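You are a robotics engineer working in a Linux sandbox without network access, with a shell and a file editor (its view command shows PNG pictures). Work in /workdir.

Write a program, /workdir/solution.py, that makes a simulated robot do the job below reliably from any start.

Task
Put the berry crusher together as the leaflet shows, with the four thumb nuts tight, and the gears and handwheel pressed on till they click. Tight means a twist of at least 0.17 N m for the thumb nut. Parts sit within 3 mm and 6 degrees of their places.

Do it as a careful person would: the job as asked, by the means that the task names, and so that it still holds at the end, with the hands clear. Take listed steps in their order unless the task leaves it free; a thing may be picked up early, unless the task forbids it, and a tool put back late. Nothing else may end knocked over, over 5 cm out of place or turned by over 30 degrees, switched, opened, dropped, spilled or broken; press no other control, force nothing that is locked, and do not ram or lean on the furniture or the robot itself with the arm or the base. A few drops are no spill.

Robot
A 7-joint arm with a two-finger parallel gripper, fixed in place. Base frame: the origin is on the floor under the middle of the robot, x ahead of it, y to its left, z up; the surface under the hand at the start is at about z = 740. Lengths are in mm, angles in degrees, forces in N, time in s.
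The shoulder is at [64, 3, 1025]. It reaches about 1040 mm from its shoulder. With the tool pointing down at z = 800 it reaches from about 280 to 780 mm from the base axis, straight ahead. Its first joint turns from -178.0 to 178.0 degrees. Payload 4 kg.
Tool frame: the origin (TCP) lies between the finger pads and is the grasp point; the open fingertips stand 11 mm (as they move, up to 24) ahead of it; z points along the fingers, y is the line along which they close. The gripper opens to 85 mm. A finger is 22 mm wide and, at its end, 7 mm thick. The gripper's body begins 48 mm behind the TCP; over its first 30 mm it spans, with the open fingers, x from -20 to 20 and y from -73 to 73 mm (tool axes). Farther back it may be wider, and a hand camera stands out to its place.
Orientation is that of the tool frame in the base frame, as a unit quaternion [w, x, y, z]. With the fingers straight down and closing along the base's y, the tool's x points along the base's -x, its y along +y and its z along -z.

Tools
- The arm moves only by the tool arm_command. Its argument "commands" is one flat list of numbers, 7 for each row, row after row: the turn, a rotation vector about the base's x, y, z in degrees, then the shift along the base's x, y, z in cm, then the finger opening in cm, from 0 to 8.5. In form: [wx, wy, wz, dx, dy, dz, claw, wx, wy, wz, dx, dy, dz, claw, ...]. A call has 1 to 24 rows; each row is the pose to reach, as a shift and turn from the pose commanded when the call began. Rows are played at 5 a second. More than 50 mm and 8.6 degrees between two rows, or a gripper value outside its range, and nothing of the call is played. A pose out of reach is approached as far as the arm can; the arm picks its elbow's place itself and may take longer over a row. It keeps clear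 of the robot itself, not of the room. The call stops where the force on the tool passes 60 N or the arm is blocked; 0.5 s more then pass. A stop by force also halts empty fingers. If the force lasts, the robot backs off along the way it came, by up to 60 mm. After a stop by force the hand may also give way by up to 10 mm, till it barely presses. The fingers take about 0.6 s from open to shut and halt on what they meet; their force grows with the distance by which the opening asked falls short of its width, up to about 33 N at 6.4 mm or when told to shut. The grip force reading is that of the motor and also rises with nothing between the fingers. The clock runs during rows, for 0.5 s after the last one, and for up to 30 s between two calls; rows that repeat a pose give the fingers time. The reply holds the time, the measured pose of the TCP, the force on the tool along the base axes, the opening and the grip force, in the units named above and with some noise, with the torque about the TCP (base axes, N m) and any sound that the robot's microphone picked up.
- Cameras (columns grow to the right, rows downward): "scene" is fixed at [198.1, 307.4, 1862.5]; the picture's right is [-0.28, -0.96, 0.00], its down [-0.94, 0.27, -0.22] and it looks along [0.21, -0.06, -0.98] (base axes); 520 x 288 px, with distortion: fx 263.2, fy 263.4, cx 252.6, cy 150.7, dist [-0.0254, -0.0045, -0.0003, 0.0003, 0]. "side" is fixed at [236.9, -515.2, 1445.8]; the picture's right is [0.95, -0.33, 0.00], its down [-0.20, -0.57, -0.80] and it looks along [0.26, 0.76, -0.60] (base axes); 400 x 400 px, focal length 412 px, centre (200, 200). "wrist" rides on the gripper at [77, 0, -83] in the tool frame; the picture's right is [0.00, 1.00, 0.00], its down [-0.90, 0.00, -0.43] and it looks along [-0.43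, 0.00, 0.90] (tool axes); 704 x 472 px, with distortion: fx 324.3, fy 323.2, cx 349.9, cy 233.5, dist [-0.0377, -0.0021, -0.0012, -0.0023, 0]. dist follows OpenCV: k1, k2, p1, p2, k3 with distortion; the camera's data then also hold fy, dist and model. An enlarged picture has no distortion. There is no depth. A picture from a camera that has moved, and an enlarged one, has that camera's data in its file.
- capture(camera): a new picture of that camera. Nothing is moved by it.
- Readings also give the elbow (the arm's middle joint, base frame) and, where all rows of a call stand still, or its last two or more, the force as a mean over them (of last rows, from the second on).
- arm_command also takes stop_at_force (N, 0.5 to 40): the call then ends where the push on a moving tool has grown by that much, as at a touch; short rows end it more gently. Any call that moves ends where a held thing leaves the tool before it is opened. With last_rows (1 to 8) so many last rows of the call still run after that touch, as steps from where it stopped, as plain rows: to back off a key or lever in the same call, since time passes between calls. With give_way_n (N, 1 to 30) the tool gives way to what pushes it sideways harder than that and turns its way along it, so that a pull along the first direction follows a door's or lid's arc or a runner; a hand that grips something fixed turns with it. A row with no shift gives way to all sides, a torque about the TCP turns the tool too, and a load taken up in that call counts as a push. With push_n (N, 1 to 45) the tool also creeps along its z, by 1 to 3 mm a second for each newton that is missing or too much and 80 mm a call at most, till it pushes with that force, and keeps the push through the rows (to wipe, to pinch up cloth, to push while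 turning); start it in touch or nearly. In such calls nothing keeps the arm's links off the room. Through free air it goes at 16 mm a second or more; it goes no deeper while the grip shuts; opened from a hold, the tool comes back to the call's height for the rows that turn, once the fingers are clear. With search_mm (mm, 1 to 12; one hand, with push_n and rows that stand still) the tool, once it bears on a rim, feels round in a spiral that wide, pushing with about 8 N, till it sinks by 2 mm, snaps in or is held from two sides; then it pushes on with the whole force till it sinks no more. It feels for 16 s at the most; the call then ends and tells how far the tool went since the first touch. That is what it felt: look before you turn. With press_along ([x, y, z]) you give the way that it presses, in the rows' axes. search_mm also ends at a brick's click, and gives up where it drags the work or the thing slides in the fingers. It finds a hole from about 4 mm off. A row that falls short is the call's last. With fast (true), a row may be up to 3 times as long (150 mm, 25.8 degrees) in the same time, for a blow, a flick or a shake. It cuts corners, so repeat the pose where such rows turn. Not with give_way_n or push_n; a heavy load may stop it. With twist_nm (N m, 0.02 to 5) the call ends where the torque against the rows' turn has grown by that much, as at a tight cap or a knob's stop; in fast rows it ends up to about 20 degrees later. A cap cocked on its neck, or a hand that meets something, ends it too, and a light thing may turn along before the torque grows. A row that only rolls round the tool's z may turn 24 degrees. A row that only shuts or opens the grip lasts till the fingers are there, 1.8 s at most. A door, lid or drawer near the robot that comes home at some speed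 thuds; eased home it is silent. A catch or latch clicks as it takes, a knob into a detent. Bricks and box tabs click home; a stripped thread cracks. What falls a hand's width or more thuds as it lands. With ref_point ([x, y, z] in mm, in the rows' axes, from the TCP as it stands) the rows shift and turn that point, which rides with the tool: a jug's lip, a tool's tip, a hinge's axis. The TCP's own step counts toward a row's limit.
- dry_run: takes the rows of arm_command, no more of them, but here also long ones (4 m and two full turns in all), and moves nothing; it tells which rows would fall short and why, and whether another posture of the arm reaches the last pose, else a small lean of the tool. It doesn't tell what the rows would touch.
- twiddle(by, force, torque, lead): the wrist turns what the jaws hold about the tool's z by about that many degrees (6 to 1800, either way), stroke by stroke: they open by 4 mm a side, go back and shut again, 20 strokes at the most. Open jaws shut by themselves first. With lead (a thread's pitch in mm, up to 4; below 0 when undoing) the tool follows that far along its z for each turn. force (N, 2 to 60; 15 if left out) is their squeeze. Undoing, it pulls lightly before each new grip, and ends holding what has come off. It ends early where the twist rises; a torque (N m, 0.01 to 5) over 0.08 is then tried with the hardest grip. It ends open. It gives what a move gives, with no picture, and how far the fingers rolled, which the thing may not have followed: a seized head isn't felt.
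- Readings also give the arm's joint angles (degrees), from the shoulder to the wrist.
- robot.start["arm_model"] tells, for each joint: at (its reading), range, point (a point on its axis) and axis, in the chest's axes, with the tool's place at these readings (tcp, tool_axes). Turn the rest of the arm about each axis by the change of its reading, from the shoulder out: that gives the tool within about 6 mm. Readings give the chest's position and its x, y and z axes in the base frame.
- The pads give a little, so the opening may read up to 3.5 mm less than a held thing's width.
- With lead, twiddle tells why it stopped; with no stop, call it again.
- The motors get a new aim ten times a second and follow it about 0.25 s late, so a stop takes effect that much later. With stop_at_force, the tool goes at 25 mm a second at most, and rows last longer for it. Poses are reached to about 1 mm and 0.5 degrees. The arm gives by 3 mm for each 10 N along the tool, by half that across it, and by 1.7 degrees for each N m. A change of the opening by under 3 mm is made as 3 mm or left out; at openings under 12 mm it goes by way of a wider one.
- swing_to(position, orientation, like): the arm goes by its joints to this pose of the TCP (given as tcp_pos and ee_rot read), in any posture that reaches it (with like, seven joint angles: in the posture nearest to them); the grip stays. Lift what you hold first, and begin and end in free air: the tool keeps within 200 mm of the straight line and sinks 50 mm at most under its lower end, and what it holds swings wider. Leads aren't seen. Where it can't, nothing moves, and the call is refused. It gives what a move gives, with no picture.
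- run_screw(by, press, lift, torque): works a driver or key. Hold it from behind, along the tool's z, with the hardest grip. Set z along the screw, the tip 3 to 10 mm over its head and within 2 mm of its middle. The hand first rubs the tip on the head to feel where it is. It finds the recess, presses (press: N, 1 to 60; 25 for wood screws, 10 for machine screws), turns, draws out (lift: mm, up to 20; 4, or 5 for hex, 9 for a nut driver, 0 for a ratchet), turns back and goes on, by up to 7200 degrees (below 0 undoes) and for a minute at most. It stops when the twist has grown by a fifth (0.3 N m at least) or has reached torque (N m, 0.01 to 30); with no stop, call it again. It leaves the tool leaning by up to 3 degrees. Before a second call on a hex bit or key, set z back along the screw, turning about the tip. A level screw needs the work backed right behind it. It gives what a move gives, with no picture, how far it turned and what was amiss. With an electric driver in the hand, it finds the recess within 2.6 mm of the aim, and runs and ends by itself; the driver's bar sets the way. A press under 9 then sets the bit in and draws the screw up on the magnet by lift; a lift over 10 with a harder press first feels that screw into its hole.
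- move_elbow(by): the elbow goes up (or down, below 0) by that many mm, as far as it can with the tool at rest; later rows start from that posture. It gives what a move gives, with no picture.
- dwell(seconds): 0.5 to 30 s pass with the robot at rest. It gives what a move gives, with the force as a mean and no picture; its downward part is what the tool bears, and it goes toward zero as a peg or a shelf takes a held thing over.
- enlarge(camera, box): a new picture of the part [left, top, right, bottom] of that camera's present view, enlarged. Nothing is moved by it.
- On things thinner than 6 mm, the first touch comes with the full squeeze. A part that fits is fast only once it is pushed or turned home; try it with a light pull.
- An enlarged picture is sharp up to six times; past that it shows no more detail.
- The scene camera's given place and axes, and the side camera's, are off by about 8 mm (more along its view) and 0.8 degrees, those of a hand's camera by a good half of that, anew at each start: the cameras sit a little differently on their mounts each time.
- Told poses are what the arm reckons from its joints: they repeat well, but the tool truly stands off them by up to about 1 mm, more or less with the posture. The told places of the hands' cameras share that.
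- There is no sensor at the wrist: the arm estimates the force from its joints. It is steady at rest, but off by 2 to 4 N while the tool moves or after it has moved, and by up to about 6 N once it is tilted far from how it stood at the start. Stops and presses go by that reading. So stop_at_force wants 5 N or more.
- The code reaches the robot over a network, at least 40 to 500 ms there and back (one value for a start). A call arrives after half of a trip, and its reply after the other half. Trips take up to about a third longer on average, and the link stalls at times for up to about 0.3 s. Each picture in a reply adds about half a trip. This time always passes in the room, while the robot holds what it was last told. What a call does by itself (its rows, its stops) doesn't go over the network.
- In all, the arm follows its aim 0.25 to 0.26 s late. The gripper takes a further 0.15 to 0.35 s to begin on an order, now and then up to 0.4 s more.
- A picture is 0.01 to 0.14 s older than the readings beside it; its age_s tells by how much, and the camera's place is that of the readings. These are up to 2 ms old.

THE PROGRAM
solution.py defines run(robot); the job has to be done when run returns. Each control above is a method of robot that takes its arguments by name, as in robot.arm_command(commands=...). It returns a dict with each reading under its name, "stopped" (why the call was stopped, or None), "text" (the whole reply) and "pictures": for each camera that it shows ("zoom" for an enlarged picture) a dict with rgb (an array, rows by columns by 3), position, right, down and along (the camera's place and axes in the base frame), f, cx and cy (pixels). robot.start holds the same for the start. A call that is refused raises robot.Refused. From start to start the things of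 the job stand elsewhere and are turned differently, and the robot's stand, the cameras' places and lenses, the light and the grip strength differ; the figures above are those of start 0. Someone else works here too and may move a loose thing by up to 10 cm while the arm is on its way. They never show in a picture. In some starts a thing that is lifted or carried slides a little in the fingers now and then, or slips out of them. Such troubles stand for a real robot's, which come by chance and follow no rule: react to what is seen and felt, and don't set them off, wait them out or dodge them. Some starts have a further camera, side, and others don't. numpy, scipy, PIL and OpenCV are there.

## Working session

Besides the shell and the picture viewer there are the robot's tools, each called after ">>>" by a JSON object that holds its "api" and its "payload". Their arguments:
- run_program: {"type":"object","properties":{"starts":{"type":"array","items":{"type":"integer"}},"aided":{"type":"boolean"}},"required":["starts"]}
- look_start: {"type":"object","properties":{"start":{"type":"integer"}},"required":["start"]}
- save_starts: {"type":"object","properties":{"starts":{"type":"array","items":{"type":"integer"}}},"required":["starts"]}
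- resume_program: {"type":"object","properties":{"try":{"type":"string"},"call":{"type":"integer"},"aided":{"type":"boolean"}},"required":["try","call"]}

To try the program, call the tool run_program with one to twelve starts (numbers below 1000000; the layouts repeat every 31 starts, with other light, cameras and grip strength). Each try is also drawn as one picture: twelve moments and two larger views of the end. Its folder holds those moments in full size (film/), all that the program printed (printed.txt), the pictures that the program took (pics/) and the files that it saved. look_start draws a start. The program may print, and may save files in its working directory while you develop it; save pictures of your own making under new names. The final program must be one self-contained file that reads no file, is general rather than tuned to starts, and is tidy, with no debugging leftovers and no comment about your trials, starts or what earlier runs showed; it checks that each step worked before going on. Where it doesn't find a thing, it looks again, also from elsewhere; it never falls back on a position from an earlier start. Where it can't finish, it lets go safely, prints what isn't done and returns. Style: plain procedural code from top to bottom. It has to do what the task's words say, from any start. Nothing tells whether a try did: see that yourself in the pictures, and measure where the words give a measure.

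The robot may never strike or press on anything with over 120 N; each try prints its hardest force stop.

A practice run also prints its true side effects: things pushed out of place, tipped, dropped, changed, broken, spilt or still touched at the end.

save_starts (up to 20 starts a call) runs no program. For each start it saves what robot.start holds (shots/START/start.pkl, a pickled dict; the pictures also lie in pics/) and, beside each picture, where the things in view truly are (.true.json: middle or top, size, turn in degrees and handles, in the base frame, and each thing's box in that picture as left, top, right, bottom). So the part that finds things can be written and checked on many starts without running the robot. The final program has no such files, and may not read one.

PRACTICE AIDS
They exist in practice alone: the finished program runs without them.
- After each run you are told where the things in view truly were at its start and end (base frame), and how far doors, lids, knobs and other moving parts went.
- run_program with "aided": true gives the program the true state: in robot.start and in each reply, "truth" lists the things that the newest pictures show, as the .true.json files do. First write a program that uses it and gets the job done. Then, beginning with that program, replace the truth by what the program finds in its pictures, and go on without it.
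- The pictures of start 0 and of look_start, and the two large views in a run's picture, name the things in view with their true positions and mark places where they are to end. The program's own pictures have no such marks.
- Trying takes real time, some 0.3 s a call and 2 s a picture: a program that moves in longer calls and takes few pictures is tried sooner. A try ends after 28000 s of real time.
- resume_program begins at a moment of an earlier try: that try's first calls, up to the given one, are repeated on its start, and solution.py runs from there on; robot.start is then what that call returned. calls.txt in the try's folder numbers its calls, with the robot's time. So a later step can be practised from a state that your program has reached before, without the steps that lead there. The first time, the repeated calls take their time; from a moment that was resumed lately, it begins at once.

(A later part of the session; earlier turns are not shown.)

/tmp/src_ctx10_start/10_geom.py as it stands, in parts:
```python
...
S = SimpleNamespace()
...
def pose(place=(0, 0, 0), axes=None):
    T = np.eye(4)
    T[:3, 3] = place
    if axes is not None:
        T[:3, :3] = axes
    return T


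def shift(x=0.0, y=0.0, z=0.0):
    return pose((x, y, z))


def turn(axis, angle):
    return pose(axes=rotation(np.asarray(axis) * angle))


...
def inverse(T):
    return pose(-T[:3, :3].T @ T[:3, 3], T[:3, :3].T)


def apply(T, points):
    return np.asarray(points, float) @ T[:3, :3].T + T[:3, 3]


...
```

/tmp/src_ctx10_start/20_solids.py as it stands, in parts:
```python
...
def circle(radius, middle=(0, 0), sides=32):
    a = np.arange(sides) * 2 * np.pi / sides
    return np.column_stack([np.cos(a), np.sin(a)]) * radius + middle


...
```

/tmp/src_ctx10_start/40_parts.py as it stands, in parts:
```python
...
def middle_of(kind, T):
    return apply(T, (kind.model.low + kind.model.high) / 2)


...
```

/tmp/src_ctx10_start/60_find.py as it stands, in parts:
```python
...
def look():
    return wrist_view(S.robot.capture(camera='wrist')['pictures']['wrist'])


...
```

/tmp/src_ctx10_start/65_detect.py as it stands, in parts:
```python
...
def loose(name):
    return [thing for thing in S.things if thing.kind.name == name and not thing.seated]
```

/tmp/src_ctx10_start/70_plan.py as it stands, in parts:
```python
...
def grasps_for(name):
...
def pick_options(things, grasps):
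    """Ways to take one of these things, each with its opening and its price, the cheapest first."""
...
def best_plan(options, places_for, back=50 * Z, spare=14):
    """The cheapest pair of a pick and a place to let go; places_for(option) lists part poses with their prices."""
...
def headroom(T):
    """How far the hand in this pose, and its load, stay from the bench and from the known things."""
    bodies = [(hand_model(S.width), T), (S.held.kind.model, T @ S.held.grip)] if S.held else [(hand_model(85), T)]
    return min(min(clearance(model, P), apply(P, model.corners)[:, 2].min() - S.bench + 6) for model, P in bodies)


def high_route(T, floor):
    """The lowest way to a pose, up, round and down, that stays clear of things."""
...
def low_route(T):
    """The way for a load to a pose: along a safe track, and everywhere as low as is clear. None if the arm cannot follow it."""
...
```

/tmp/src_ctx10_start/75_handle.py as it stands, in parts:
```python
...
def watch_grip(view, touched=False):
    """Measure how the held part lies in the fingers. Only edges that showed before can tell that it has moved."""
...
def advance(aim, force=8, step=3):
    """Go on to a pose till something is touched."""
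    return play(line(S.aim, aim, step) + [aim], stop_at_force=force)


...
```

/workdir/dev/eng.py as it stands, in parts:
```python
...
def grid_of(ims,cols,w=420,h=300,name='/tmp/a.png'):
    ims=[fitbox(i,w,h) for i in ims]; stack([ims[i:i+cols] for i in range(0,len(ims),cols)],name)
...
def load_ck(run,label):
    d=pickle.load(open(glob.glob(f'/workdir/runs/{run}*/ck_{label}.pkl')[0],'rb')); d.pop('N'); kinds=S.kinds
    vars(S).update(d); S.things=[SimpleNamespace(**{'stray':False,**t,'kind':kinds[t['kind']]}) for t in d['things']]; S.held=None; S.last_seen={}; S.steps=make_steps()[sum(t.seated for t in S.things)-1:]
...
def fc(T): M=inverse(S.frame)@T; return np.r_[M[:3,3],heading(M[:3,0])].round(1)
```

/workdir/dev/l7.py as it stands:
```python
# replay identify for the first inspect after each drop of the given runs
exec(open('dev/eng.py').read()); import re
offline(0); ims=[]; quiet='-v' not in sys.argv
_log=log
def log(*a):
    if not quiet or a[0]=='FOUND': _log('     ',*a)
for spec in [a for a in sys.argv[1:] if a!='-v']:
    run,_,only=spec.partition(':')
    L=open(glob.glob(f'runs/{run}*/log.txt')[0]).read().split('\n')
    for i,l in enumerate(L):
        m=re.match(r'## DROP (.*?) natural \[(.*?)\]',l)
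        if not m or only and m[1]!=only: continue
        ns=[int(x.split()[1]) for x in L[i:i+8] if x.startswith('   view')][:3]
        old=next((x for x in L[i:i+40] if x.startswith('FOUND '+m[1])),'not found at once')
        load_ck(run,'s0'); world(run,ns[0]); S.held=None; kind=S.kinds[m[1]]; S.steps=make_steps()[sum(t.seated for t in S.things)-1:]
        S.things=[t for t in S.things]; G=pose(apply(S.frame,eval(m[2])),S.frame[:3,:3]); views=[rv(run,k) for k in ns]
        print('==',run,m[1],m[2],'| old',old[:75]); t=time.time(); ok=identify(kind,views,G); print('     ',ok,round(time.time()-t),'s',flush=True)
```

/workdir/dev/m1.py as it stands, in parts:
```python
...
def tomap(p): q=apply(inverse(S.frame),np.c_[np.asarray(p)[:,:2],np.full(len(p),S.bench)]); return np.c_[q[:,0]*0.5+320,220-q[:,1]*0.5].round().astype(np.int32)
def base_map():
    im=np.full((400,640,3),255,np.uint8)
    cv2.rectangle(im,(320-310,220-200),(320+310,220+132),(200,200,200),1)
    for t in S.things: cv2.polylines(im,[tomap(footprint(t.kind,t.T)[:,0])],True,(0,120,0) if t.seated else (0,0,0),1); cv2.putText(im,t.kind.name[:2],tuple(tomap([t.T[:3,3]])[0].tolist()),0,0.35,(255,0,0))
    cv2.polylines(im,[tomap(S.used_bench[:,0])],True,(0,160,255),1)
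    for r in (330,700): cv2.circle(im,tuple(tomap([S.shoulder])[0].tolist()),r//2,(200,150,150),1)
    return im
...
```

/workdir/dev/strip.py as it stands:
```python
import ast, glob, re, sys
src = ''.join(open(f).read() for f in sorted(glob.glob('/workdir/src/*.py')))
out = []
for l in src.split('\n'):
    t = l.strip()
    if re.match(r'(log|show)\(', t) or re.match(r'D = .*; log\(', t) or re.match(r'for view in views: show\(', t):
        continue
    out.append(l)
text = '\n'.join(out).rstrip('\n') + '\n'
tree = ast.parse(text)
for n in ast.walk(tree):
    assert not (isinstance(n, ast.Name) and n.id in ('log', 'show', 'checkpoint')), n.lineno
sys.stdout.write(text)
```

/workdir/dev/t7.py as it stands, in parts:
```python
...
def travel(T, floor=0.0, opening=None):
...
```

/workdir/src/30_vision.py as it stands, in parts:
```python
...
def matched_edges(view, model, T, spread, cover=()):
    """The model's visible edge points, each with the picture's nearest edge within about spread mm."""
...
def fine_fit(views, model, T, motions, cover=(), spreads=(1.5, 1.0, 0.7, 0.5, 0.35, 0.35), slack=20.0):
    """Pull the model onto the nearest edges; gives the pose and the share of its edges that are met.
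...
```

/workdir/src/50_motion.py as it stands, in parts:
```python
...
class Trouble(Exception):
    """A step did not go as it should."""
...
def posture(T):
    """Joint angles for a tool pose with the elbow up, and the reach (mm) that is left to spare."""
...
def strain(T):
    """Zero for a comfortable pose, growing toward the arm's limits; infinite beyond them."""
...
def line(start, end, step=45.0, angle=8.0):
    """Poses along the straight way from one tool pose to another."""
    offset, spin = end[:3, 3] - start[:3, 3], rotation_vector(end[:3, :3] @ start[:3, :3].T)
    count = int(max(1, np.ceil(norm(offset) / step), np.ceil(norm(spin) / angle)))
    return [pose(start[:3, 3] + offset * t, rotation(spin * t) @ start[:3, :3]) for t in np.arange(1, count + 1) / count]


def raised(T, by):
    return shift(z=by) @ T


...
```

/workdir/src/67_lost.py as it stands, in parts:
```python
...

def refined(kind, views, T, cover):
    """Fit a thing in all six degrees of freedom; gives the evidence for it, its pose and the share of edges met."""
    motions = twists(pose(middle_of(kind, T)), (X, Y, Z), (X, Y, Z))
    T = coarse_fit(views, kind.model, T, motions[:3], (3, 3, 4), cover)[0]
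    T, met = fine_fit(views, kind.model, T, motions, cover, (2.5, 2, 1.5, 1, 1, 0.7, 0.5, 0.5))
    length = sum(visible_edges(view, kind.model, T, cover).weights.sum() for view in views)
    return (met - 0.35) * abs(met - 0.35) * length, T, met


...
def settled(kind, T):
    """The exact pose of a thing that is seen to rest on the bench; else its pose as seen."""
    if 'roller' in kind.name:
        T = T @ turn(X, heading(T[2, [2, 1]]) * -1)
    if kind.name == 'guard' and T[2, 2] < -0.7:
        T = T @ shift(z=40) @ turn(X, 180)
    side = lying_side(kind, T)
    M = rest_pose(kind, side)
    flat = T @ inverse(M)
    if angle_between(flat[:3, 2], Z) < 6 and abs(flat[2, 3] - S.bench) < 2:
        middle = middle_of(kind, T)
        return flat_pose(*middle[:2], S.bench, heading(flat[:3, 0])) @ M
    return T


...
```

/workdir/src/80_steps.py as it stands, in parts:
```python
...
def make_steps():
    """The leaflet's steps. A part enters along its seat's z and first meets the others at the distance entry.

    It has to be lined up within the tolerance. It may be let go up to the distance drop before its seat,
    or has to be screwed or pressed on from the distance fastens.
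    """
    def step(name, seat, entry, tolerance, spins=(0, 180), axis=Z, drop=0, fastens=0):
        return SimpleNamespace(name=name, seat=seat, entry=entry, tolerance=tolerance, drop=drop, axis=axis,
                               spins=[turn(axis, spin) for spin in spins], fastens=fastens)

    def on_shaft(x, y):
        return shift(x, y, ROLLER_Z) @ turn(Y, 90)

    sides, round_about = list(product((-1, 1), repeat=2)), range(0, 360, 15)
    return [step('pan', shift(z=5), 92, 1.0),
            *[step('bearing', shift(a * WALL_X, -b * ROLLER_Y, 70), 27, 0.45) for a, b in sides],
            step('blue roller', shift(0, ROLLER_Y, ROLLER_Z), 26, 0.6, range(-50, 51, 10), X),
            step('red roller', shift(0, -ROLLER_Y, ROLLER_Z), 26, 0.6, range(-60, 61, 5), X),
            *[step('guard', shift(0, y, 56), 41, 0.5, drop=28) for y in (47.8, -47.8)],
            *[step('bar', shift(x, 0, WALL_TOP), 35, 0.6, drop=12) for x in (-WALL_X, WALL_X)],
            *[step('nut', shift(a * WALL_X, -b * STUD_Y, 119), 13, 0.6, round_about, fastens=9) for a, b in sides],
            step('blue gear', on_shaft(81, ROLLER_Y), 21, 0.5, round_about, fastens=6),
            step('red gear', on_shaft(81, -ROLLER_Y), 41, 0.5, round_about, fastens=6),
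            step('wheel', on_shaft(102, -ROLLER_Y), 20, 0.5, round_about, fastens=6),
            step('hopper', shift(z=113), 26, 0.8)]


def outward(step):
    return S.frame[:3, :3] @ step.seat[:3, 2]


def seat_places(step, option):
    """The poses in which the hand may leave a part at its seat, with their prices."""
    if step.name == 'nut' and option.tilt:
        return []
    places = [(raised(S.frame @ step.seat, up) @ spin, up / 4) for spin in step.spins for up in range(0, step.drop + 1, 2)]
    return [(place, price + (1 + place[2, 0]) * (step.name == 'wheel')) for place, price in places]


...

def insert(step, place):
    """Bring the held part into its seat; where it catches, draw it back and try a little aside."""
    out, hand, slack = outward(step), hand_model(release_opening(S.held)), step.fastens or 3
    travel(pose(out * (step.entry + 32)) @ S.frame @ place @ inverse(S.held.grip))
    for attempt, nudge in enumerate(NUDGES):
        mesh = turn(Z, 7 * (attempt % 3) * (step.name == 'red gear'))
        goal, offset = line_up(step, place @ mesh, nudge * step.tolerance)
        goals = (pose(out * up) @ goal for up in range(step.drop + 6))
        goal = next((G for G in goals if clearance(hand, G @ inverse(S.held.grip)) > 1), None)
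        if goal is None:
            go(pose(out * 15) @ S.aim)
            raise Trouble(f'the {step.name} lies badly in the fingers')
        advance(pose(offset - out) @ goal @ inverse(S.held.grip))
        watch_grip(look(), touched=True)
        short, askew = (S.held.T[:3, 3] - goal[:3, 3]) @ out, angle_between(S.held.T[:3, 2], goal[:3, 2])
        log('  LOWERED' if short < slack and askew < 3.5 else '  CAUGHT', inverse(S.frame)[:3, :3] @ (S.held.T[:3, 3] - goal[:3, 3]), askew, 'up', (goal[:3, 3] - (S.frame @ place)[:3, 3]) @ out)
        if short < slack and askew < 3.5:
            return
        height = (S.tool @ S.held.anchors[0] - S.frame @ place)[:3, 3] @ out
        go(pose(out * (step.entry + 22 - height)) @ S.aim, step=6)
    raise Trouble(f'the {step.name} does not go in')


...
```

```bash
cd /workdir && python3 - <<'E'
p='src/67_lost.py'; s=open(p).read()
old='''    T, met = fine_fit(views, kind.model, T, motions, cover, (2.5, 2, 1.5, 1, 1, 0.7, 0.5, 0.5))
'''
assert old in s
s=s.replace(old,'''    if 'roller' in kind.name:
        T = right_way_round(kind, views, fine_fit(views, kind.model, T, motions, cover, (2.5, 2, 1.5, 1))[0], cover)
'''+old)
s=s.replace('''def refined(kind, views, T, cover):''','''def right_way_round(kind, views, T, cover):
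    """Of a roller's pose and the one with its ends swapped, the one whose shafts meet more edges."""
    def support(P):
        matches = filter(None, (matched_edges(view, kind.model, P, 0.7, cover) for view in views))
        return sum((edges.met - 0.25) @ edges.weights for edges in matches)

    return max((T, T @ turn(Z, 180)), key=support)


def refined(kind, views, T, cover):''')
open(p,'w').write(s)

p='src/80_steps.py'; s=open(p).read()
s=s.replace("step('pan', shift(z=5), 92, 1.0)","step('pan', shift(z=5), 8, 1.0)")
old='''    return [(place, price + (1 + place[2, 0]) * (step.name == 'wheel')) for place, price in places]
'''
assert old in s
s=s.replace(old,'''    if step.name == 'pan':
        return [(place, min(strain(beside_frame(place @ option.G)), 4)) for place, _ in places]
'''+old)
s=s.replace('''def seat_places(step, option):''','''def beside_frame(T):
    """Where the hand stands before it slides the pan in through an open side of the frame and to this pose."""
    return pose(S.frame[:3, 1] * np.sign((inverse(S.frame) @ T)[1, 3]) * 165 + 22 * Z) @ T


def seat_places(step, option):''')
old='''    travel(pose(out * (step.entry + 32)) @ S.frame @ place @ inverse(S.held.grip))
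    for attempt'''
assert old in s
s=s.replace(old,'''    if step.name == 'pan':
        slide_in(S.frame @ place)
    else:
        travel(pose(out * (step.entry + 32)) @ S.frame @ place @ inverse(S.held.grip))
    for attempt''')
s=s.replace('''def insert(step, place):''','''def slide_in(seat):
    """Bring the pan to just over its seat: low down through an open side of the frame, or else from above."""
    T = seat @ inverse(S.held.grip)
    starts = (raised(beside_frame(T), up) for up in range(0, 70, 8))
    start = next((P for P in starts if strain(P) < np.inf and headroom(P) > 12), raised(T, 124))
    travel(start)
    watch_grip(look())
    for up in (start[2, 3] - T[2, 3], 22):
        if advance(raised(seat, up) @ inverse(S.held.grip), step=5)['stopped']:
            raise Trouble('the pan met something on its way in')


def insert(step, place):''')
open(p,'w').write(s)
E
cat > /tmp/h.py <<'E'
exec(open('dev/m1.py').read().split("if __name__")[0])
ims=[]
for run in sys.argv[1:]:
    load_ck(run,'s0'); S.shunned=[]; step=make_steps()[0]
    plan=best_plan(pick_options(loose(step.name), grasps_for(step.name)), lambda option: seat_places(step, option), outward(step) * (step.entry + 32), 5)
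    if not plan: print(run,'no plan'); continue
    o,place=plan; th=o.thing; im=base_map()
    S.held=th; th.grip=inverse(o.G); th.width=S.width=o.width; S.aim=raised(th.T@o.G,8); S.joints=posture(S.aim)[0]
    T=place@o.G
    starts = (raised(beside_frame(T), up) for up in range(0, 70, 8))
    start = next((P for P in starts if strain(P) < np.inf and headroom(P) > 12), raised(T, 124))
    R=low_route(start); low=R is not None; R=R or high_route(start,0); poses=[S.aim]
    for P in R+[start]: poses+=line(poses[-1],P,25)
    slide=line(start,raised(T,start[2,3]-T[2,3]),5)
    H=[apply(P@th.grip,th.kind.model.corners)[:,2].min()-S.bench for P in poses]
    print(run,'tilt',o.tilt,'cost',round(o.cost,1),fc(start),'strain',round(strain(start),1),'low',low,'n',len(poses),'room',round(min(map(headroom,poses[3:]))),round(min(map(headroom,slide)),1),'H',np.round(H[::2]).astype(int).tolist(),flush=True)
    for P,h in zip(poses,H): cv2.circle(im,tuple(tomap([middle_of(th.kind,P@th.grip)])[0].tolist()),3,(0,int(max(0,200-h*2)),int(min(255,h*2))),-1)
    ims.append(im[:,60:600])
grid_of(ims,4,450,340)
E
python3 /tmp/h.py $(ls runs | grep "^02[56]"); python3 dev/l7.py "026_start108:red roller" "024_start94:red roller" "023_start68:blue roller"
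```

```text
025_start100 tilt 0 cost 1.3 [   0.  -233.4   79.7  180. ] strain 0.0 low True n 40 room 13 3.4 H [8, 49, 91, 132, 120, 108, 108, 108, 108, 108, 108, 88, 68, 68, 68, 68, 44, 44, 44, 44]
025_start101 tilt 0 cost 0.0 [   0.  -233.4   87.7  180. ] strain 0.0 low True n 42 room 17 3.4 H [8, 20, 36, 36, 12, 12, 36, 84, 108, 108, 108, 108, 108, 108, 68, 64, 52, 44, 44, 44, 44]
025_start102 tilt 0 cost 0.0 [  -0.  -233.4   87.7  180. ] strain 0.0 low True n 36 room 17 3.4 H [8, 12, 12, 12, 12, 12, 12, 44, 56, 68, 68, 68, 44, 44, 44, 44, 44, 44]
025_start103 tilt 0 cost 0.0 [   0.  -233.4   79.7  180. ] strain 0.0 low True n 34 room 13 3.4 H [8, 42, 84, 84, 48, 12, 12, 12, 44, 44, 44, 44, 44, 44, 44, 44, 44]
025_start104 tilt 0 cost 0.0 [   0.  -233.4   87.7  180. ] strain 0.0 low True n 35 room 17 3.4 H [8, 12, 30, 66, 96, 108, 96, 64, 56, 68, 68, 56, 44, 44, 44, 44, 44, 43]
025_start97 tilt 0 cost 0.0 [   0.  -233.4   87.7  180. ] strain 0.0 low True n 41 room 17 3.4 H [8, 36, 52, 84, 108, 108, 108, 108, 108, 108, 108, 68, 68, 68, 68, 68, 68, 68, 56, 44, 43]
025_start98 tilt 0 cost 0.0 [  -0.  -233.4   79.7  180. ] strain 0.0 low True n 24 room 13 3.4 H [8, 44, 68, 68, 68, 68, 68, 68, 60, 44, 44, 44]
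025_start99 tilt 8 cost 0.3 [  -1.7 -233.4   89.   180. ] strain 0.0 low True n 70 room 17 3.4 H [8, 44, 84, 124, 139, 163, 179, 186, 186, 169, 153, 137, 121, 89, 73, 73, 74, 58, 57, 57, 57, 57, 57, 57, 57, 57, 58, 58, 50, 50, 51, 51, 51, 52, 52]
026_start105 tilt 0 cost 0.0 [  -0.  -233.4   87.7  180. ] strain 0.0 low True n 21 room 17 3.4 H [8, 48, 68, 68, 56, 44, 44, 44, 44, 44, 43]
026_start106 tilt 0 cost 0.0 [  -0.  -233.4   79.7  180. ] strain 0.0 low True n 25 room 13 3.4 H [8, 12, 28, 44, 44, 44, 44, 44, 44, 44, 44, 44, 35]
026_start107 tilt 16 cost 0.6 [  -3.7 -233.4   89.9  180. ] strain 0.1 low True n 39 room 17 3.4 H [8, 43, 60, 27, 19, 18, 61, 82, 81, 81, 65, 65, 65, 65, 65, 66, 58, 51, 52, 43]
026_start108 tilt 0 cost 0.0 [  -0.  -233.4   79.7   -0. ] strain 0.0 low True n 41 room 13 3.4 H [8, 48, 88, 108, 108, 108, 108, 108, 108, 108, 108, 108, 96, 76, 68, 60, 44, 44, 44, 44, 35]
026_start124 tilt 0 cost 0.0 [  -0.  -233.4   79.7  180. ] strain 0.0 low True n 37 room 13 3.4 H [8, 12, 44, 66, 108, 108, 108, 108, 66, 56, 68, 68, 68, 68, 44, 44, 44, 44, 35]
026_start125 tilt 0 cost 0.0 [   0.  -233.4   79.7  180. ] strain 0.0 low True n 32 room 13 3.4 H [8, 48, 88, 108, 108, 108, 108, 108, 84, 68, 68, 44, 44, 44, 44, 44]
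026_start126 tilt 0 cost 0.0 [   0.  -233.4   87.7  180. ] strain 0.0 low True n 25 room 17 3.4 H [8, 44, 64, 68, 68, 68, 68, 68, 44, 44, 44, 44, 43]
026_start127 tilt 8 cost 0.3 [   1.7 -233.4   89.    -0. ] strain 0.0 low True n 46 room 17 3.4 H [8, 44, 49, 46, 51, 64, 63, 54, 53, 54, 55, 56, 54, 52, 52, 52, 45, 39, 41, 44, 38, 49, 52]
== 026_start108 red roller 150.98, -71.6, 157.71 | old FOUND red roller [137.71, -14.11, 19.1] [0.0, 0.0, 1.0] 0.65 ev 34.1
      FOUND red roller [178.9   -8.11  19.1 ] [0. 0. 1.] 0.7383793646118514 ev 69.60974889671316
      True 9 s
== 024_start94 red roller 107.92, -34.23, 175.24 | old FOUND red roller [180.85, -1.7, 19.1] [0.0, 0.0, 1.0] 0.71
      FOUND red roller [180.85  -1.72  19.1 ] [0. 0. 1.] 0.7077115265339723 ev 56.94761557315896
      True 10 s
```

View /tmp/a.png

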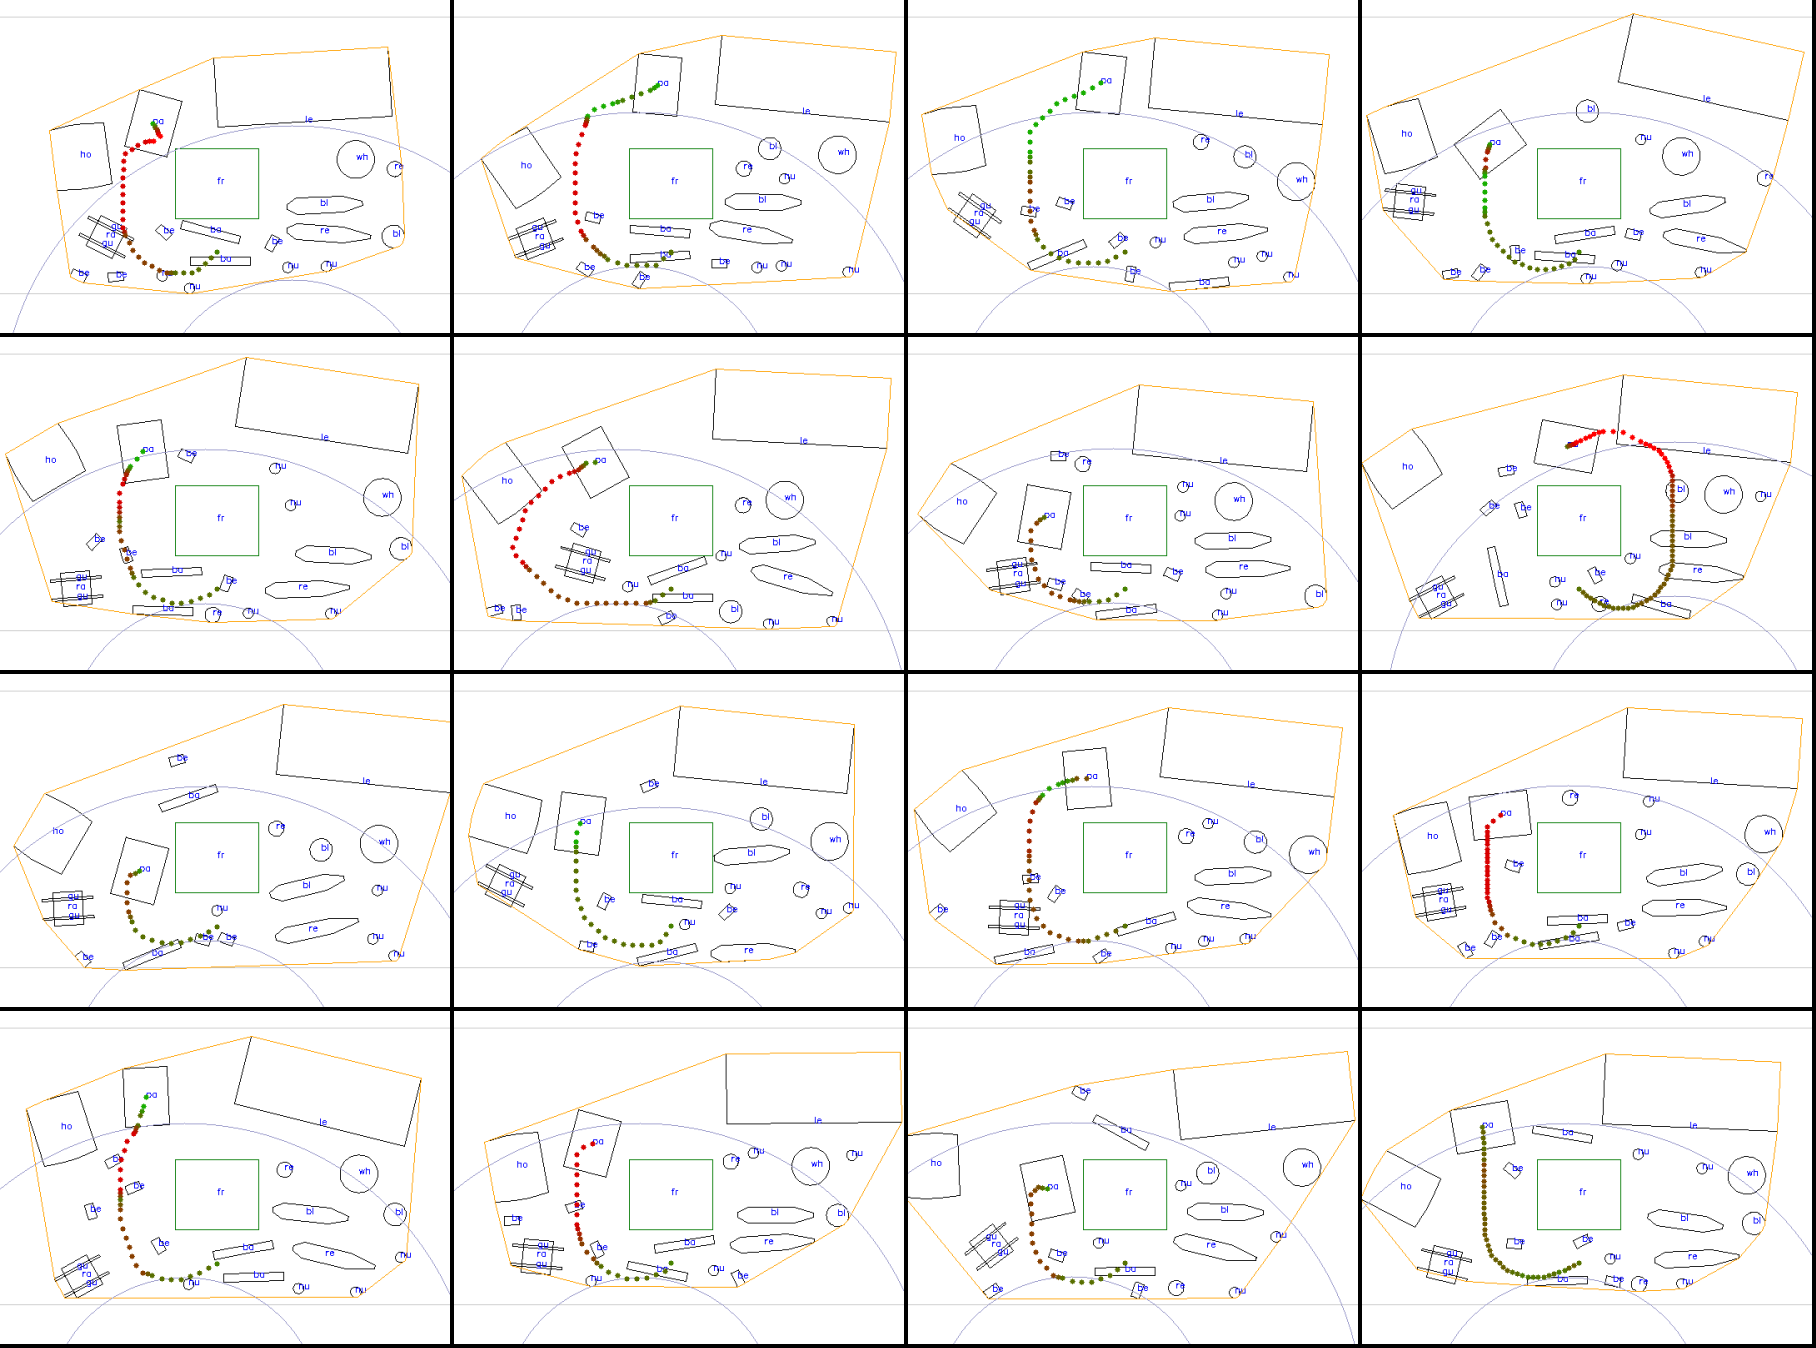

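```bash
cd /workdir; ls src dev; diff -r /tmp/src_ctx10_start src | head -400
```

```text
dev:
b1.py
ba0.py
base0.py
build.sh
crop.py
d1.py
d2.py
d3.py
d4.py
debug.py
eng.py
g1.py
kin0.py
l1.py
l2.py
l3.py
l4.py
l5.py
l6.py
l7.py
m1.py
m2.py
m3.py
m4.py
m_frame.py
m_frame2.py
m_gear.py
m_grip.py
m_leaf.py
m_pan.py
m_parts.py
m_parts2.py
m_parts3.py
m_tip.py
meas.py
mont.py
o1.py
p1.py
p2.py
p3.py
p4.py
p5.py
p6.py
r1.py
r2.py
raw.py
resume.sh
story.py
story2.py
story3.py
strip.py
sum.sh
sum2.sh
t1.py
t2.py
t3.py
t3b.py
t4.py
t5.py
t6.py
t7.py
t_survey.py
w1.py

src:
10_geom.py
20_solids.py
30_vision.py
40_parts.py
50_motion.py
60_find.py
65_detect.py
67_lost.py
70_plan.py
75_handle.py
80_steps.py
90_run.py
diff -r /tmp/src_ctx10_start/30_vision.py src/30_vision.py
4c4
<     """A picture with its camera, the solids that cover things in it, and how much its edges are heeded in a rough search."""
---
>     """A picture with its camera; self.cover lists the solids that may hide things in it."""
10c10
<     return SimpleNamespace(rgb=rgb, tone=tone, grain=max(grain, 0.15), told=told, T=told, cover=[], heed=255,
---
>     return SimpleNamespace(rgb=rgb, tone=tone, grain=max(grain, 0.15), told=told, T=told, cover=[],
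132c132
<             maps = np.array([(view.heed * c).astype(np.uint8) for c in edge_channels(view.tone, view.grain)])
---
>             maps = np.array([(255 * c).astype(np.uint8) for c in edge_channels(view.tone, view.grain)])
diff -r /tmp/src_ctx10_start/50_motion.py src/50_motion.py
133a134,135
>     if abs(wrap(a[4] - S.joints[4])) > 110:
>         a[4:] = wrap(a[4] + 180), -a[5], a[6] + 180
diff -r /tmp/src_ctx10_start/67_lost.py src/67_lost.py
37,39c37
<     bridge = 1 + int((kind.model.high - kind.model.low).max() / 24)
<     labels, count = ndimage.label(ndimage.maximum_filter(share > 0.55, (1, bridge, bridge)))
<     labels *= share > 0.55
---
>     labels, count = ndimage.label(share > 0.55)
53a52,60
> def right_way_round(kind, views, T, cover):
>     """Of a roller's pose and the one with its ends swapped, the one whose shafts meet more edges."""
>     def support(P):
>         matches = filter(None, (matched_edges(view, kind.model, P, 0.7, cover) for view in views))
>         return sum((edges.met - 0.25) @ edges.weights for edges in matches)
> 
>     return max((T, T @ turn(Z, 180)), key=support)
> 
> 
57a65,66
>     if 'roller' in kind.name:
>         T = right_way_round(kind, views, fine_fit(views, kind.model, T, motions, cover, (2.5, 2, 1.5, 1))[0], cover)
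191d199
<         narrowed = [SimpleNamespace(**{**vars(view), 'heed': 50 + 205 * cv2.dilate(new_colour(kind, view), np.ones((9, 9)))}) for view in views]
193c201
<             yield locate(kind, narrowed, lead)
---
>             yield locate(kind, views, lead)
diff -r /tmp/src_ctx10_start/80_steps.py src/80_steps.py
3c3
< NUDGES = 2 * np.array([(0, 0), (0, 0), (0, 1), (0, -1), (1, 0), (-1, 0), (1, 1), (-1, -1), (1, -1), (-1, 1)])
---
> NUDGES = 2 * np.array([(0, 0), (0, 0), (1, 0), (-1, 0), (0, 1), (0, -1), (1, 1), (-1, -1), (1, -1), (-1, 1), (2, 0), (-2, 0)])
20c20
<     return [step('pan', shift(z=5), 92, 1.0),
---
>     return [step('pan', shift(z=5), 8, 1.0),
36a37,41
> def beside_frame(T):
>     """Where the hand stands before it slides the pan in through an open side of the frame and to this pose."""
>     return pose(S.frame[:3, 1] * np.sign((inverse(S.frame) @ T)[1, 3]) * 165 + 22 * Z) @ T
> 
> 
41a47,48
>     if step.name == 'pan':
>         return [(place, min(strain(beside_frame(place @ option.G)), 4)) for place, _ in places]
65c72
<     return 8 * Z
---
>     return (22 if step.name == 'guard' else 8) * Z
111a119,130
> def slide_in(seat):
>     """Bring the pan to just over its seat: low down through an open side of the frame, or else from above."""
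>     T = seat @ inverse(S.held.grip)
>     starts = (raised(beside_frame(T), up) for up in range(0, 70, 8))
>     start = next((P for P in starts if strain(P) < np.inf and headroom(P) > 12), raised(T, 124))
>     travel(start)
>     watch_grip(look())
>     for up in (start[2, 3] - T[2, 3], 22):
>         if advance(raised(seat, up) @ inverse(S.held.grip), step=5)['stopped']:
>             raise Trouble('the pan met something on its way in')
> 
> 
115c134,137
<     travel(pose(out * (step.entry + 32)) @ S.frame @ place @ inverse(S.held.grip))
---
>     if step.name == 'pan':
>         slide_in(S.frame @ place)
>     else:
>         travel(pose(out * (step.entry + 32)) @ S.frame @ place @ inverse(S.held.grip))
```

```bash
cd /workdir; cat dev/build.sh; wc -l src/*; ls runs 2>/dev/null | tail; ls
```

```text
#!/bin/bash
# build.sh main.py : dev build with the debug layer ; build.sh final
cd /workdir
if [ "$1" = final ]; then python3 dev/strip.py > solution.py; else cat src/*.py dev/debug.py "$@" > solution.py; fi
python3 -m py_compile solution.py
    85 src/10_geom.py
   103 src/20_solids.py
   201 src/30_vision.py
   150 src/40_parts.py
   184 src/50_motion.py
   190 src/60_find.py
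   178 src/65_detect.py
   266 src/67_lost.py
   374 src/70_plan.py
   186 src/75_handle.py
   274 src/80_steps.py
    28 src/90_run.py
  2219 total
025_start98
025_start99
026_start105
026_start106
026_start107
026_start108
026_start124
026_start125
026_start126
026_start127
__pycache__
dev
pics
runs
shots
solution.py
src
start0
```

```bash
cd /workdir; cat src/80_steps.py src/90_run.py
```

```text
# ---------------------------------------------------------------- fitting a part

NUDGES = 2 * np.array([(0, 0), (0, 0), (1, 0), (-1, 0), (0, 1), (0, -1), (1, 1), (-1, -1), (1, -1), (-1, 1), (2, 0), (-2, 0)])


def make_steps():
    """The leaflet's steps. A part enters along its seat's z and first meets the others at the distance entry.

    It has to be lined up within the tolerance. It may be let go up to the distance drop before its seat,
    or has to be screwed or pressed on from the distance fastens.
    """
    def step(name, seat, entry, tolerance, spins=(0, 180), axis=Z, drop=0, fastens=0):
        return SimpleNamespace(name=name, seat=seat, entry=entry, tolerance=tolerance, drop=drop, axis=axis,
                               spins=[turn(axis, spin) for spin in spins], fastens=fastens)

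    def on_shaft(x, y):
        return shift(x, y, ROLLER_Z) @ turn(Y, 90)

    sides, round_about = list(product((-1, 1), repeat=2)), range(0, 360, 15)
    return [step('pan', shift(z=5), 8, 1.0),
            *[step('bearing', shift(a * WALL_X, -b * ROLLER_Y, 70), 27, 0.45) for a, b in sides],
            step('blue roller', shift(0, ROLLER_Y, ROLLER_Z), 26, 0.6, range(-50, 51, 10), X),
            step('red roller', shift(0, -ROLLER_Y, ROLLER_Z), 26, 0.6, range(-60, 61, 5), X),
            *[step('guard', shift(0, y, 56), 41, 0.5, drop=28) for y in (47.8, -47.8)],
            *[step('bar', shift(x, 0, WALL_TOP), 35, 0.6, drop=12) for x in (-WALL_X, WALL_X)],
            *[step('nut', shift(a * WALL_X, -b * STUD_Y, 119), 13, 0.6, round_about, fastens=9) for a, b in sides],
            step('blue gear', on_shaft(81, ROLLER_Y), 21, 0.5, round_about, fastens=6),
            step('red gear', on_shaft(81, -ROLLER_Y), 41, 0.5, round_about, fastens=6),
            step('wheel', on_shaft(102, -ROLLER_Y), 20, 0.5, round_about, fastens=6),
            step('hopper', shift(z=113), 26, 0.8)]


def outward(step):
    return S.frame[:3, :3] @ step.seat[:3, 2]


def beside_frame(T):
    """Where the hand stands before it slides the pan in through an open side of the frame and to this pose."""
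    return pose(S.frame[:3, 1] * np.sign((inverse(S.frame) @ T)[1, 3]) * 165 + 22 * Z) @ T


def seat_places(step, option):
    """The poses in which the hand may leave a part at its seat, with their prices."""
    if step.name == 'nut' and option.tilt:
        return []
    places = [(raised(S.frame @ step.seat, up) @ spin, up / 4) for spin in step.spins for up in range(0, step.drop + 1, 2)]
    if step.name == 'pan':
        return [(place, min(strain(beside_frame(place @ option.G)), 4)) for place, _ in places]
    return [(place, price + (1 + place[2, 0]) * (step.name == 'wheel')) for place, price in places]


def off_seat(step, T):
    """How far (mm) and how askew (degrees) a part in this pose is from its seat."""
    offset = inverse(S.frame @ step.seat) @ T
    askew = angle_between(offset[:3, :3] @ step.axis, step.axis)
    if len(step.spins) == 2:
        askew = min(norm(rotation_vector(spin @ offset)) for spin in step.spins)
    return norm(offset[:3, 3]), askew


def is_started(step, T):
    """Whether a part in this pose is so far on its stud or shaft that it only has to be fastened."""
    distance, askew = off_seat(step, T)
    return distance < step.fastens and askew < 6 and norm(apply(inverse(S.frame @ step.seat), T[:3, 3])[:2]) < 3


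def way_out(step, T):
    """The move that gets a part in this pose clear: back along its way in, or else up."""
    offset = apply(inverse(S.frame @ step.seat), T[:3, 3])
    if norm(offset[:2]) < 12 and offset[2] < step.entry + 10:
        return outward(step) * (step.entry + 22 - offset[2])
    return (22 if step.name == 'guard' else 8) * Z


def fetch(step):
    """Take a part for a step; gives the pose at its seat, in the frame's axes.

    A part that lies badly is only set down in a better way or pushed to a better place, and None is given.
    """
    def plan_onward(things):
        return best_plan(pick_options(things, grasps), lambda option: seat_places(step, option), outward(step) * (step.entry + 32), 5)

    grasps, things = grasps_for(step.name), loose(step.name)
    things = [thing for thing in things if thing.stray] or things
    plan = plan_onward(things)
    aside = None if plan else next(filter(None, (plan_aside(thing, plan_onward) for thing in things)), None)
    if not plan and not aside:
        return shove(things[0])
    option, place = plan or aside
    log('PLAN' if plan else 'ASIDE', step.name, option.tilt, option.opening, option.cost, option.side, (inverse(S.frame) @ place @ option.G)[:3, 2:].T)
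    take(option)
    if not (plan and is_started(step, S.held.T)):
        go(pose(way_out(step, S.held.T)) @ S.aim, step=15)
    if plan:
        return pose(step.seat[:3, 3], S.frame[:3, :3].T @ place[:3, :3])
    set_down(place)


def line_up(step, place, nudge):
    """Bring the held part to just before the entry; gives its goal, and the offset that the arm's aim needs."""
    def sight():
        view = look()
        watch_grip(view)
        return frame_seen(view) @ pose(step.seat[:3, :2] @ nudge) @ place

    out = outward(step)
    go(pose(out * (step.entry + 15)) @ sight() @ inverse(S.held.grip))
    goal = sight()
    for _ in range(3):
        offset = creep(pose(out * (step.entry + 3)) @ goal @ inverse(S.held.grip), -out, 10, step.tolerance)
        goal = sight()
        error = np.cross(S.held.T[:3, 3] - goal[:3, 3], out)
        log('  lined', inverse(S.frame)[:3, :3] @ (S.held.T[:3, 3] - goal[:3, 3]), rotation_vector(inverse(goal) @ S.held.T))
        if norm(error) < step.tolerance + 0.35:
            break
    return goal, offset


def slide_in(seat):
    """Bring the pan to just over its seat: low down through an open side of the frame, or else from above."""
    T = seat @ inverse(S.held.grip)
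    starts = (raised(beside_frame(T), up) for up in range(0, 70, 8))
    start = next((P for P in starts if strain(P) < np.inf and headroom(P) > 12), raised(T, 124))
    travel(start)
    watch_grip(look())
    for up in (start[2, 3] - T[2, 3], 22):
        if advance(raised(seat, up) @ inverse(S.held.grip), step=5)['stopped']:
            raise Trouble('the pan met something on its way in')


def insert(step, place):
    """Bring the held part into its seat; where it catches, draw it back and try a little aside."""
    out, hand, slack = outward(step), hand_model(release_opening(S.held)), step.fastens or 3
    if step.name == 'pan':
        slide_in(S.frame @ place)
    else:
        travel(pose(out * (step.entry + 32)) @ S.frame @ place @ inverse(S.held.grip))
    for attempt, nudge in enumerate(NUDGES):
        mesh = turn(Z, 7 * (attempt % 3) * (step.name == 'red gear'))
        goal, offset = line_up(step, place @ mesh, nudge * step.tolerance)
        goals = (pose(out * up) @ goal for up in range(step.drop + 6))
        goal = next((G for G in goals if clearance(hand, G @ inverse(S.held.grip)) > 1), None)
        if goal is None:
            go(pose(out * 15) @ S.aim)
            raise Trouble(f'the {step.name} lies badly in the fingers')
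        advance(pose(offset - out) @ goal @ inverse(S.held.grip))
        watch_grip(look(), touched=True)
        short, askew = (S.held.T[:3, 3] - goal[:3, 3]) @ out, angle_between(S.held.T[:3, 2], goal[:3, 2])
        log('  LOWERED' if short < slack and askew < 3.5 else '  CAUGHT', inverse(S.frame)[:3, :3] @ (S.held.T[:3, 3] - goal[:3, 3]), askew, 'up', (goal[:3, 3] - (S.frame @ place)[:3, 3]) @ out)
        if short < slack and askew < 3.5:
            return
        height = (S.tool @ S.held.anchors[0] - S.frame @ place)[:3, 3] @ out
        go(pose(out * (step.entry + 22 - height)) @ S.aim, step=6)
    raise Trouble(f'the {step.name} does not go in')


def press_home(step):
    """Push a gear or the wheel along its shaft, harder each time, till it snaps on."""
    start = S.tool
    for depth, force in ((14, 20), (22, 30), (30, 40)):
        if S.fastened:
            break
        advance(pose(-outward(step) * depth) @ start, force, 2)
        log('  pressed', S.frame[:3, :3].T @ S.force, S.fastened)
        go(pose(outward(step) * ((S.tool - start)[:3, 3] @ outward(step))) @ start, step=6)
    if not S.fastened:
        raise Trouble(f'the {step.name} does not click')


def screw_down(step):
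    """Turn a nut that sits on its stud until it stays tight. A hand that strays from it is brought back."""
    place = S.tool[:3, 3].copy()
    lowest = place[2] - (S.held.T - S.frame @ step.seat)[2, 3]
    for torque in (0.3,) * 7 + (0.22,) * 3:
        reply = take_readings(S.robot.twiddle(by=1800, force=15, torque=torque, lead=1.0))
        S.aim, S.opening = S.tool, S.width
        S.fastened = 'twist' in (reply['stopped'] or '') and reply['fingers rolled'] < 25
        place[2] = max(place[2] - reply['fingers rolled'] / 360, lowest)
        log('  twiddled', S.tool[:3, 3] - place, S.force, S.width, angle_between(S.tool[:3, 2], -Z))
        if S.fastened:
            return
        if norm(S.tool[:3, 3] - place) > 2.5 or S.width < S.held.width:
            set_opening(S.held.width + 12)
            advance(flat_pose(*place, heading(S.tool[:3, 0])) @ turn(X, 180))
    raise Trouble('the nut does not get tight')


def sits_well(step, T):
    distance, askew = off_seat(step, T)
    return distance < 2.9 and askew < 4.5 and (S.fastened or not step.fastens)


def check_seat(step, thing, place):
    """Measure a part that was let go; where it doesn't seem to be on its seat, it has to be found anew."""
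    view = look()
    seat = frame_seen(view) @ place
    model, cover = thing.kind.model, cover_for(thing.T, thing)
    motions = twists(pose(seat[:3, 3], S.frame[:3, :3]), (X, Y, Z), (X, Y, Z))
    T = coarse_fit([view], model, seat, motions[:3], (2.5, 2.5, 2.5), cover)[0]
    T, met = fine_fit([view], model, T, motions, cover, slack=(2, 2, 1.5, 1.5, 1.5, 1.5))
    show(view, [(model, T)], cover)
    log('  SEAT', thing.kind.name, (inverse(seat) @ T)[:3, 3], rotation_vector(inverse(seat) @ T), met)
    T[:3, 3] -= outward(step) * min(0, (T - seat)[:3, 3] @ outward(step))
    thing.T = S.frame @ place
    if met < PRESENT * thing.kind.plainness or not sits_well(step, thing.T @ inverse(seat) @ T):
        forget(thing)
        raise Trouble(f'the {thing.kind.name} is not on its seat')
    thing.seated = True


def try_step(step):
    """Bring a part to its seat, or at least into a better position."""
    find_all(S.kinds[step.name])
    if missing(S.kinds[step.name]):
        raise Hopeless(f'a {step.name} was not found')
    for thing in loose(step.name):
        if sits_well(step, thing.T):
            thing.seated = True
            return 'done'
    S.fastened = False
    place = fetch(step)
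    if place is None:
        return 'more'
    if not is_started(step, S.tool @ S.held.grip):
        insert(step, place)
    if step.name == 'nut':
        screw_down(step)
    elif step.fastens:
        press_home(step)
    check_seat(step, let_go(release_opening(S.held), 45 if step.seat[2, 2] > 0.5 else 65), place)
    return 'done'


def recover(step):
    """After a mishap: put a held part away or note its loss, and get the hand into the open."""
    take_readings(S.robot.dwell(seconds=2))
    S.aim = S.tool
    if S.held:
        S.held.T = S.tool @ S.held.grip
    if holding() and not is_started(step, S.held.T):
        advance(pose(way_out(step, S.held.T)) @ S.aim, 35, 5)
        put_away()
        return
    if holding():
        set_opening(release_opening(S.held))
    if S.held:
        forget(S.held)
        S.held = None
    if headroom(S.tool) < 20:
        ways = [line(S.aim, T, 5) for T in (S.aim @ shift(z=-50), raised(S.aim, 50))]
        play(max(ways, key=lambda poses: sum(min(clearance(hand_model(S.width), T), 5) for T in poses)), stop_at_force=20)


def persist(action, step=None):
    """Do an action, anew after each mishap and for as long as it tells that more is to do."""
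    reason = None
    for _ in range(14 if step else 3):
        try:
            if reason:
                recover(step)
                reason = None
            if action() != 'more':
                return
        except (Trouble, S.robot.Refused) as trouble:
            log('TROUBLE', trouble, S.width, apply(inverse(S.frame), S.tool[:3, 3]) if hasattr(S, 'frame') else '', S.joints.round())
            reason = trouble
    raise Hopeless(reason or f'the {step.name} cannot be brought upright')


def fit_part(step):
    S.fastened, S.shunned = False, []
    persist(lambda: try_step(step), step)


# ---------------------------------------------------------------- the job

def leave(step):
    """Let go of whatever is still held, as low as can be, and take the hand clear."""
    try:
        if S.held:
            recover(step)
    except (Trouble, S.robot.Refused):
        S.aim = S.tool
        if holding():
            advance(raised(S.aim, S.bench - S.aim[2, 3]), step=5)
            set_opening(S.held.width + 14)
    play(line(S.aim, lifted(S.aim, S.bench + 330)))


def run(robot):
    begin(robot)
    S.steps = make_steps()
    try:
        persist(calibrate)
        persist(survey)
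        while S.steps:
            fit_part(S.steps[0])
            S.steps.pop(0)
        print('The berry crusher is put together.')
    except Hopeless as reason:
        print(f'Stopped: {reason}. Not fitted:', ', '.join(step.name for step in S.steps))
    leave(S.steps[0] if S.steps else None)
```

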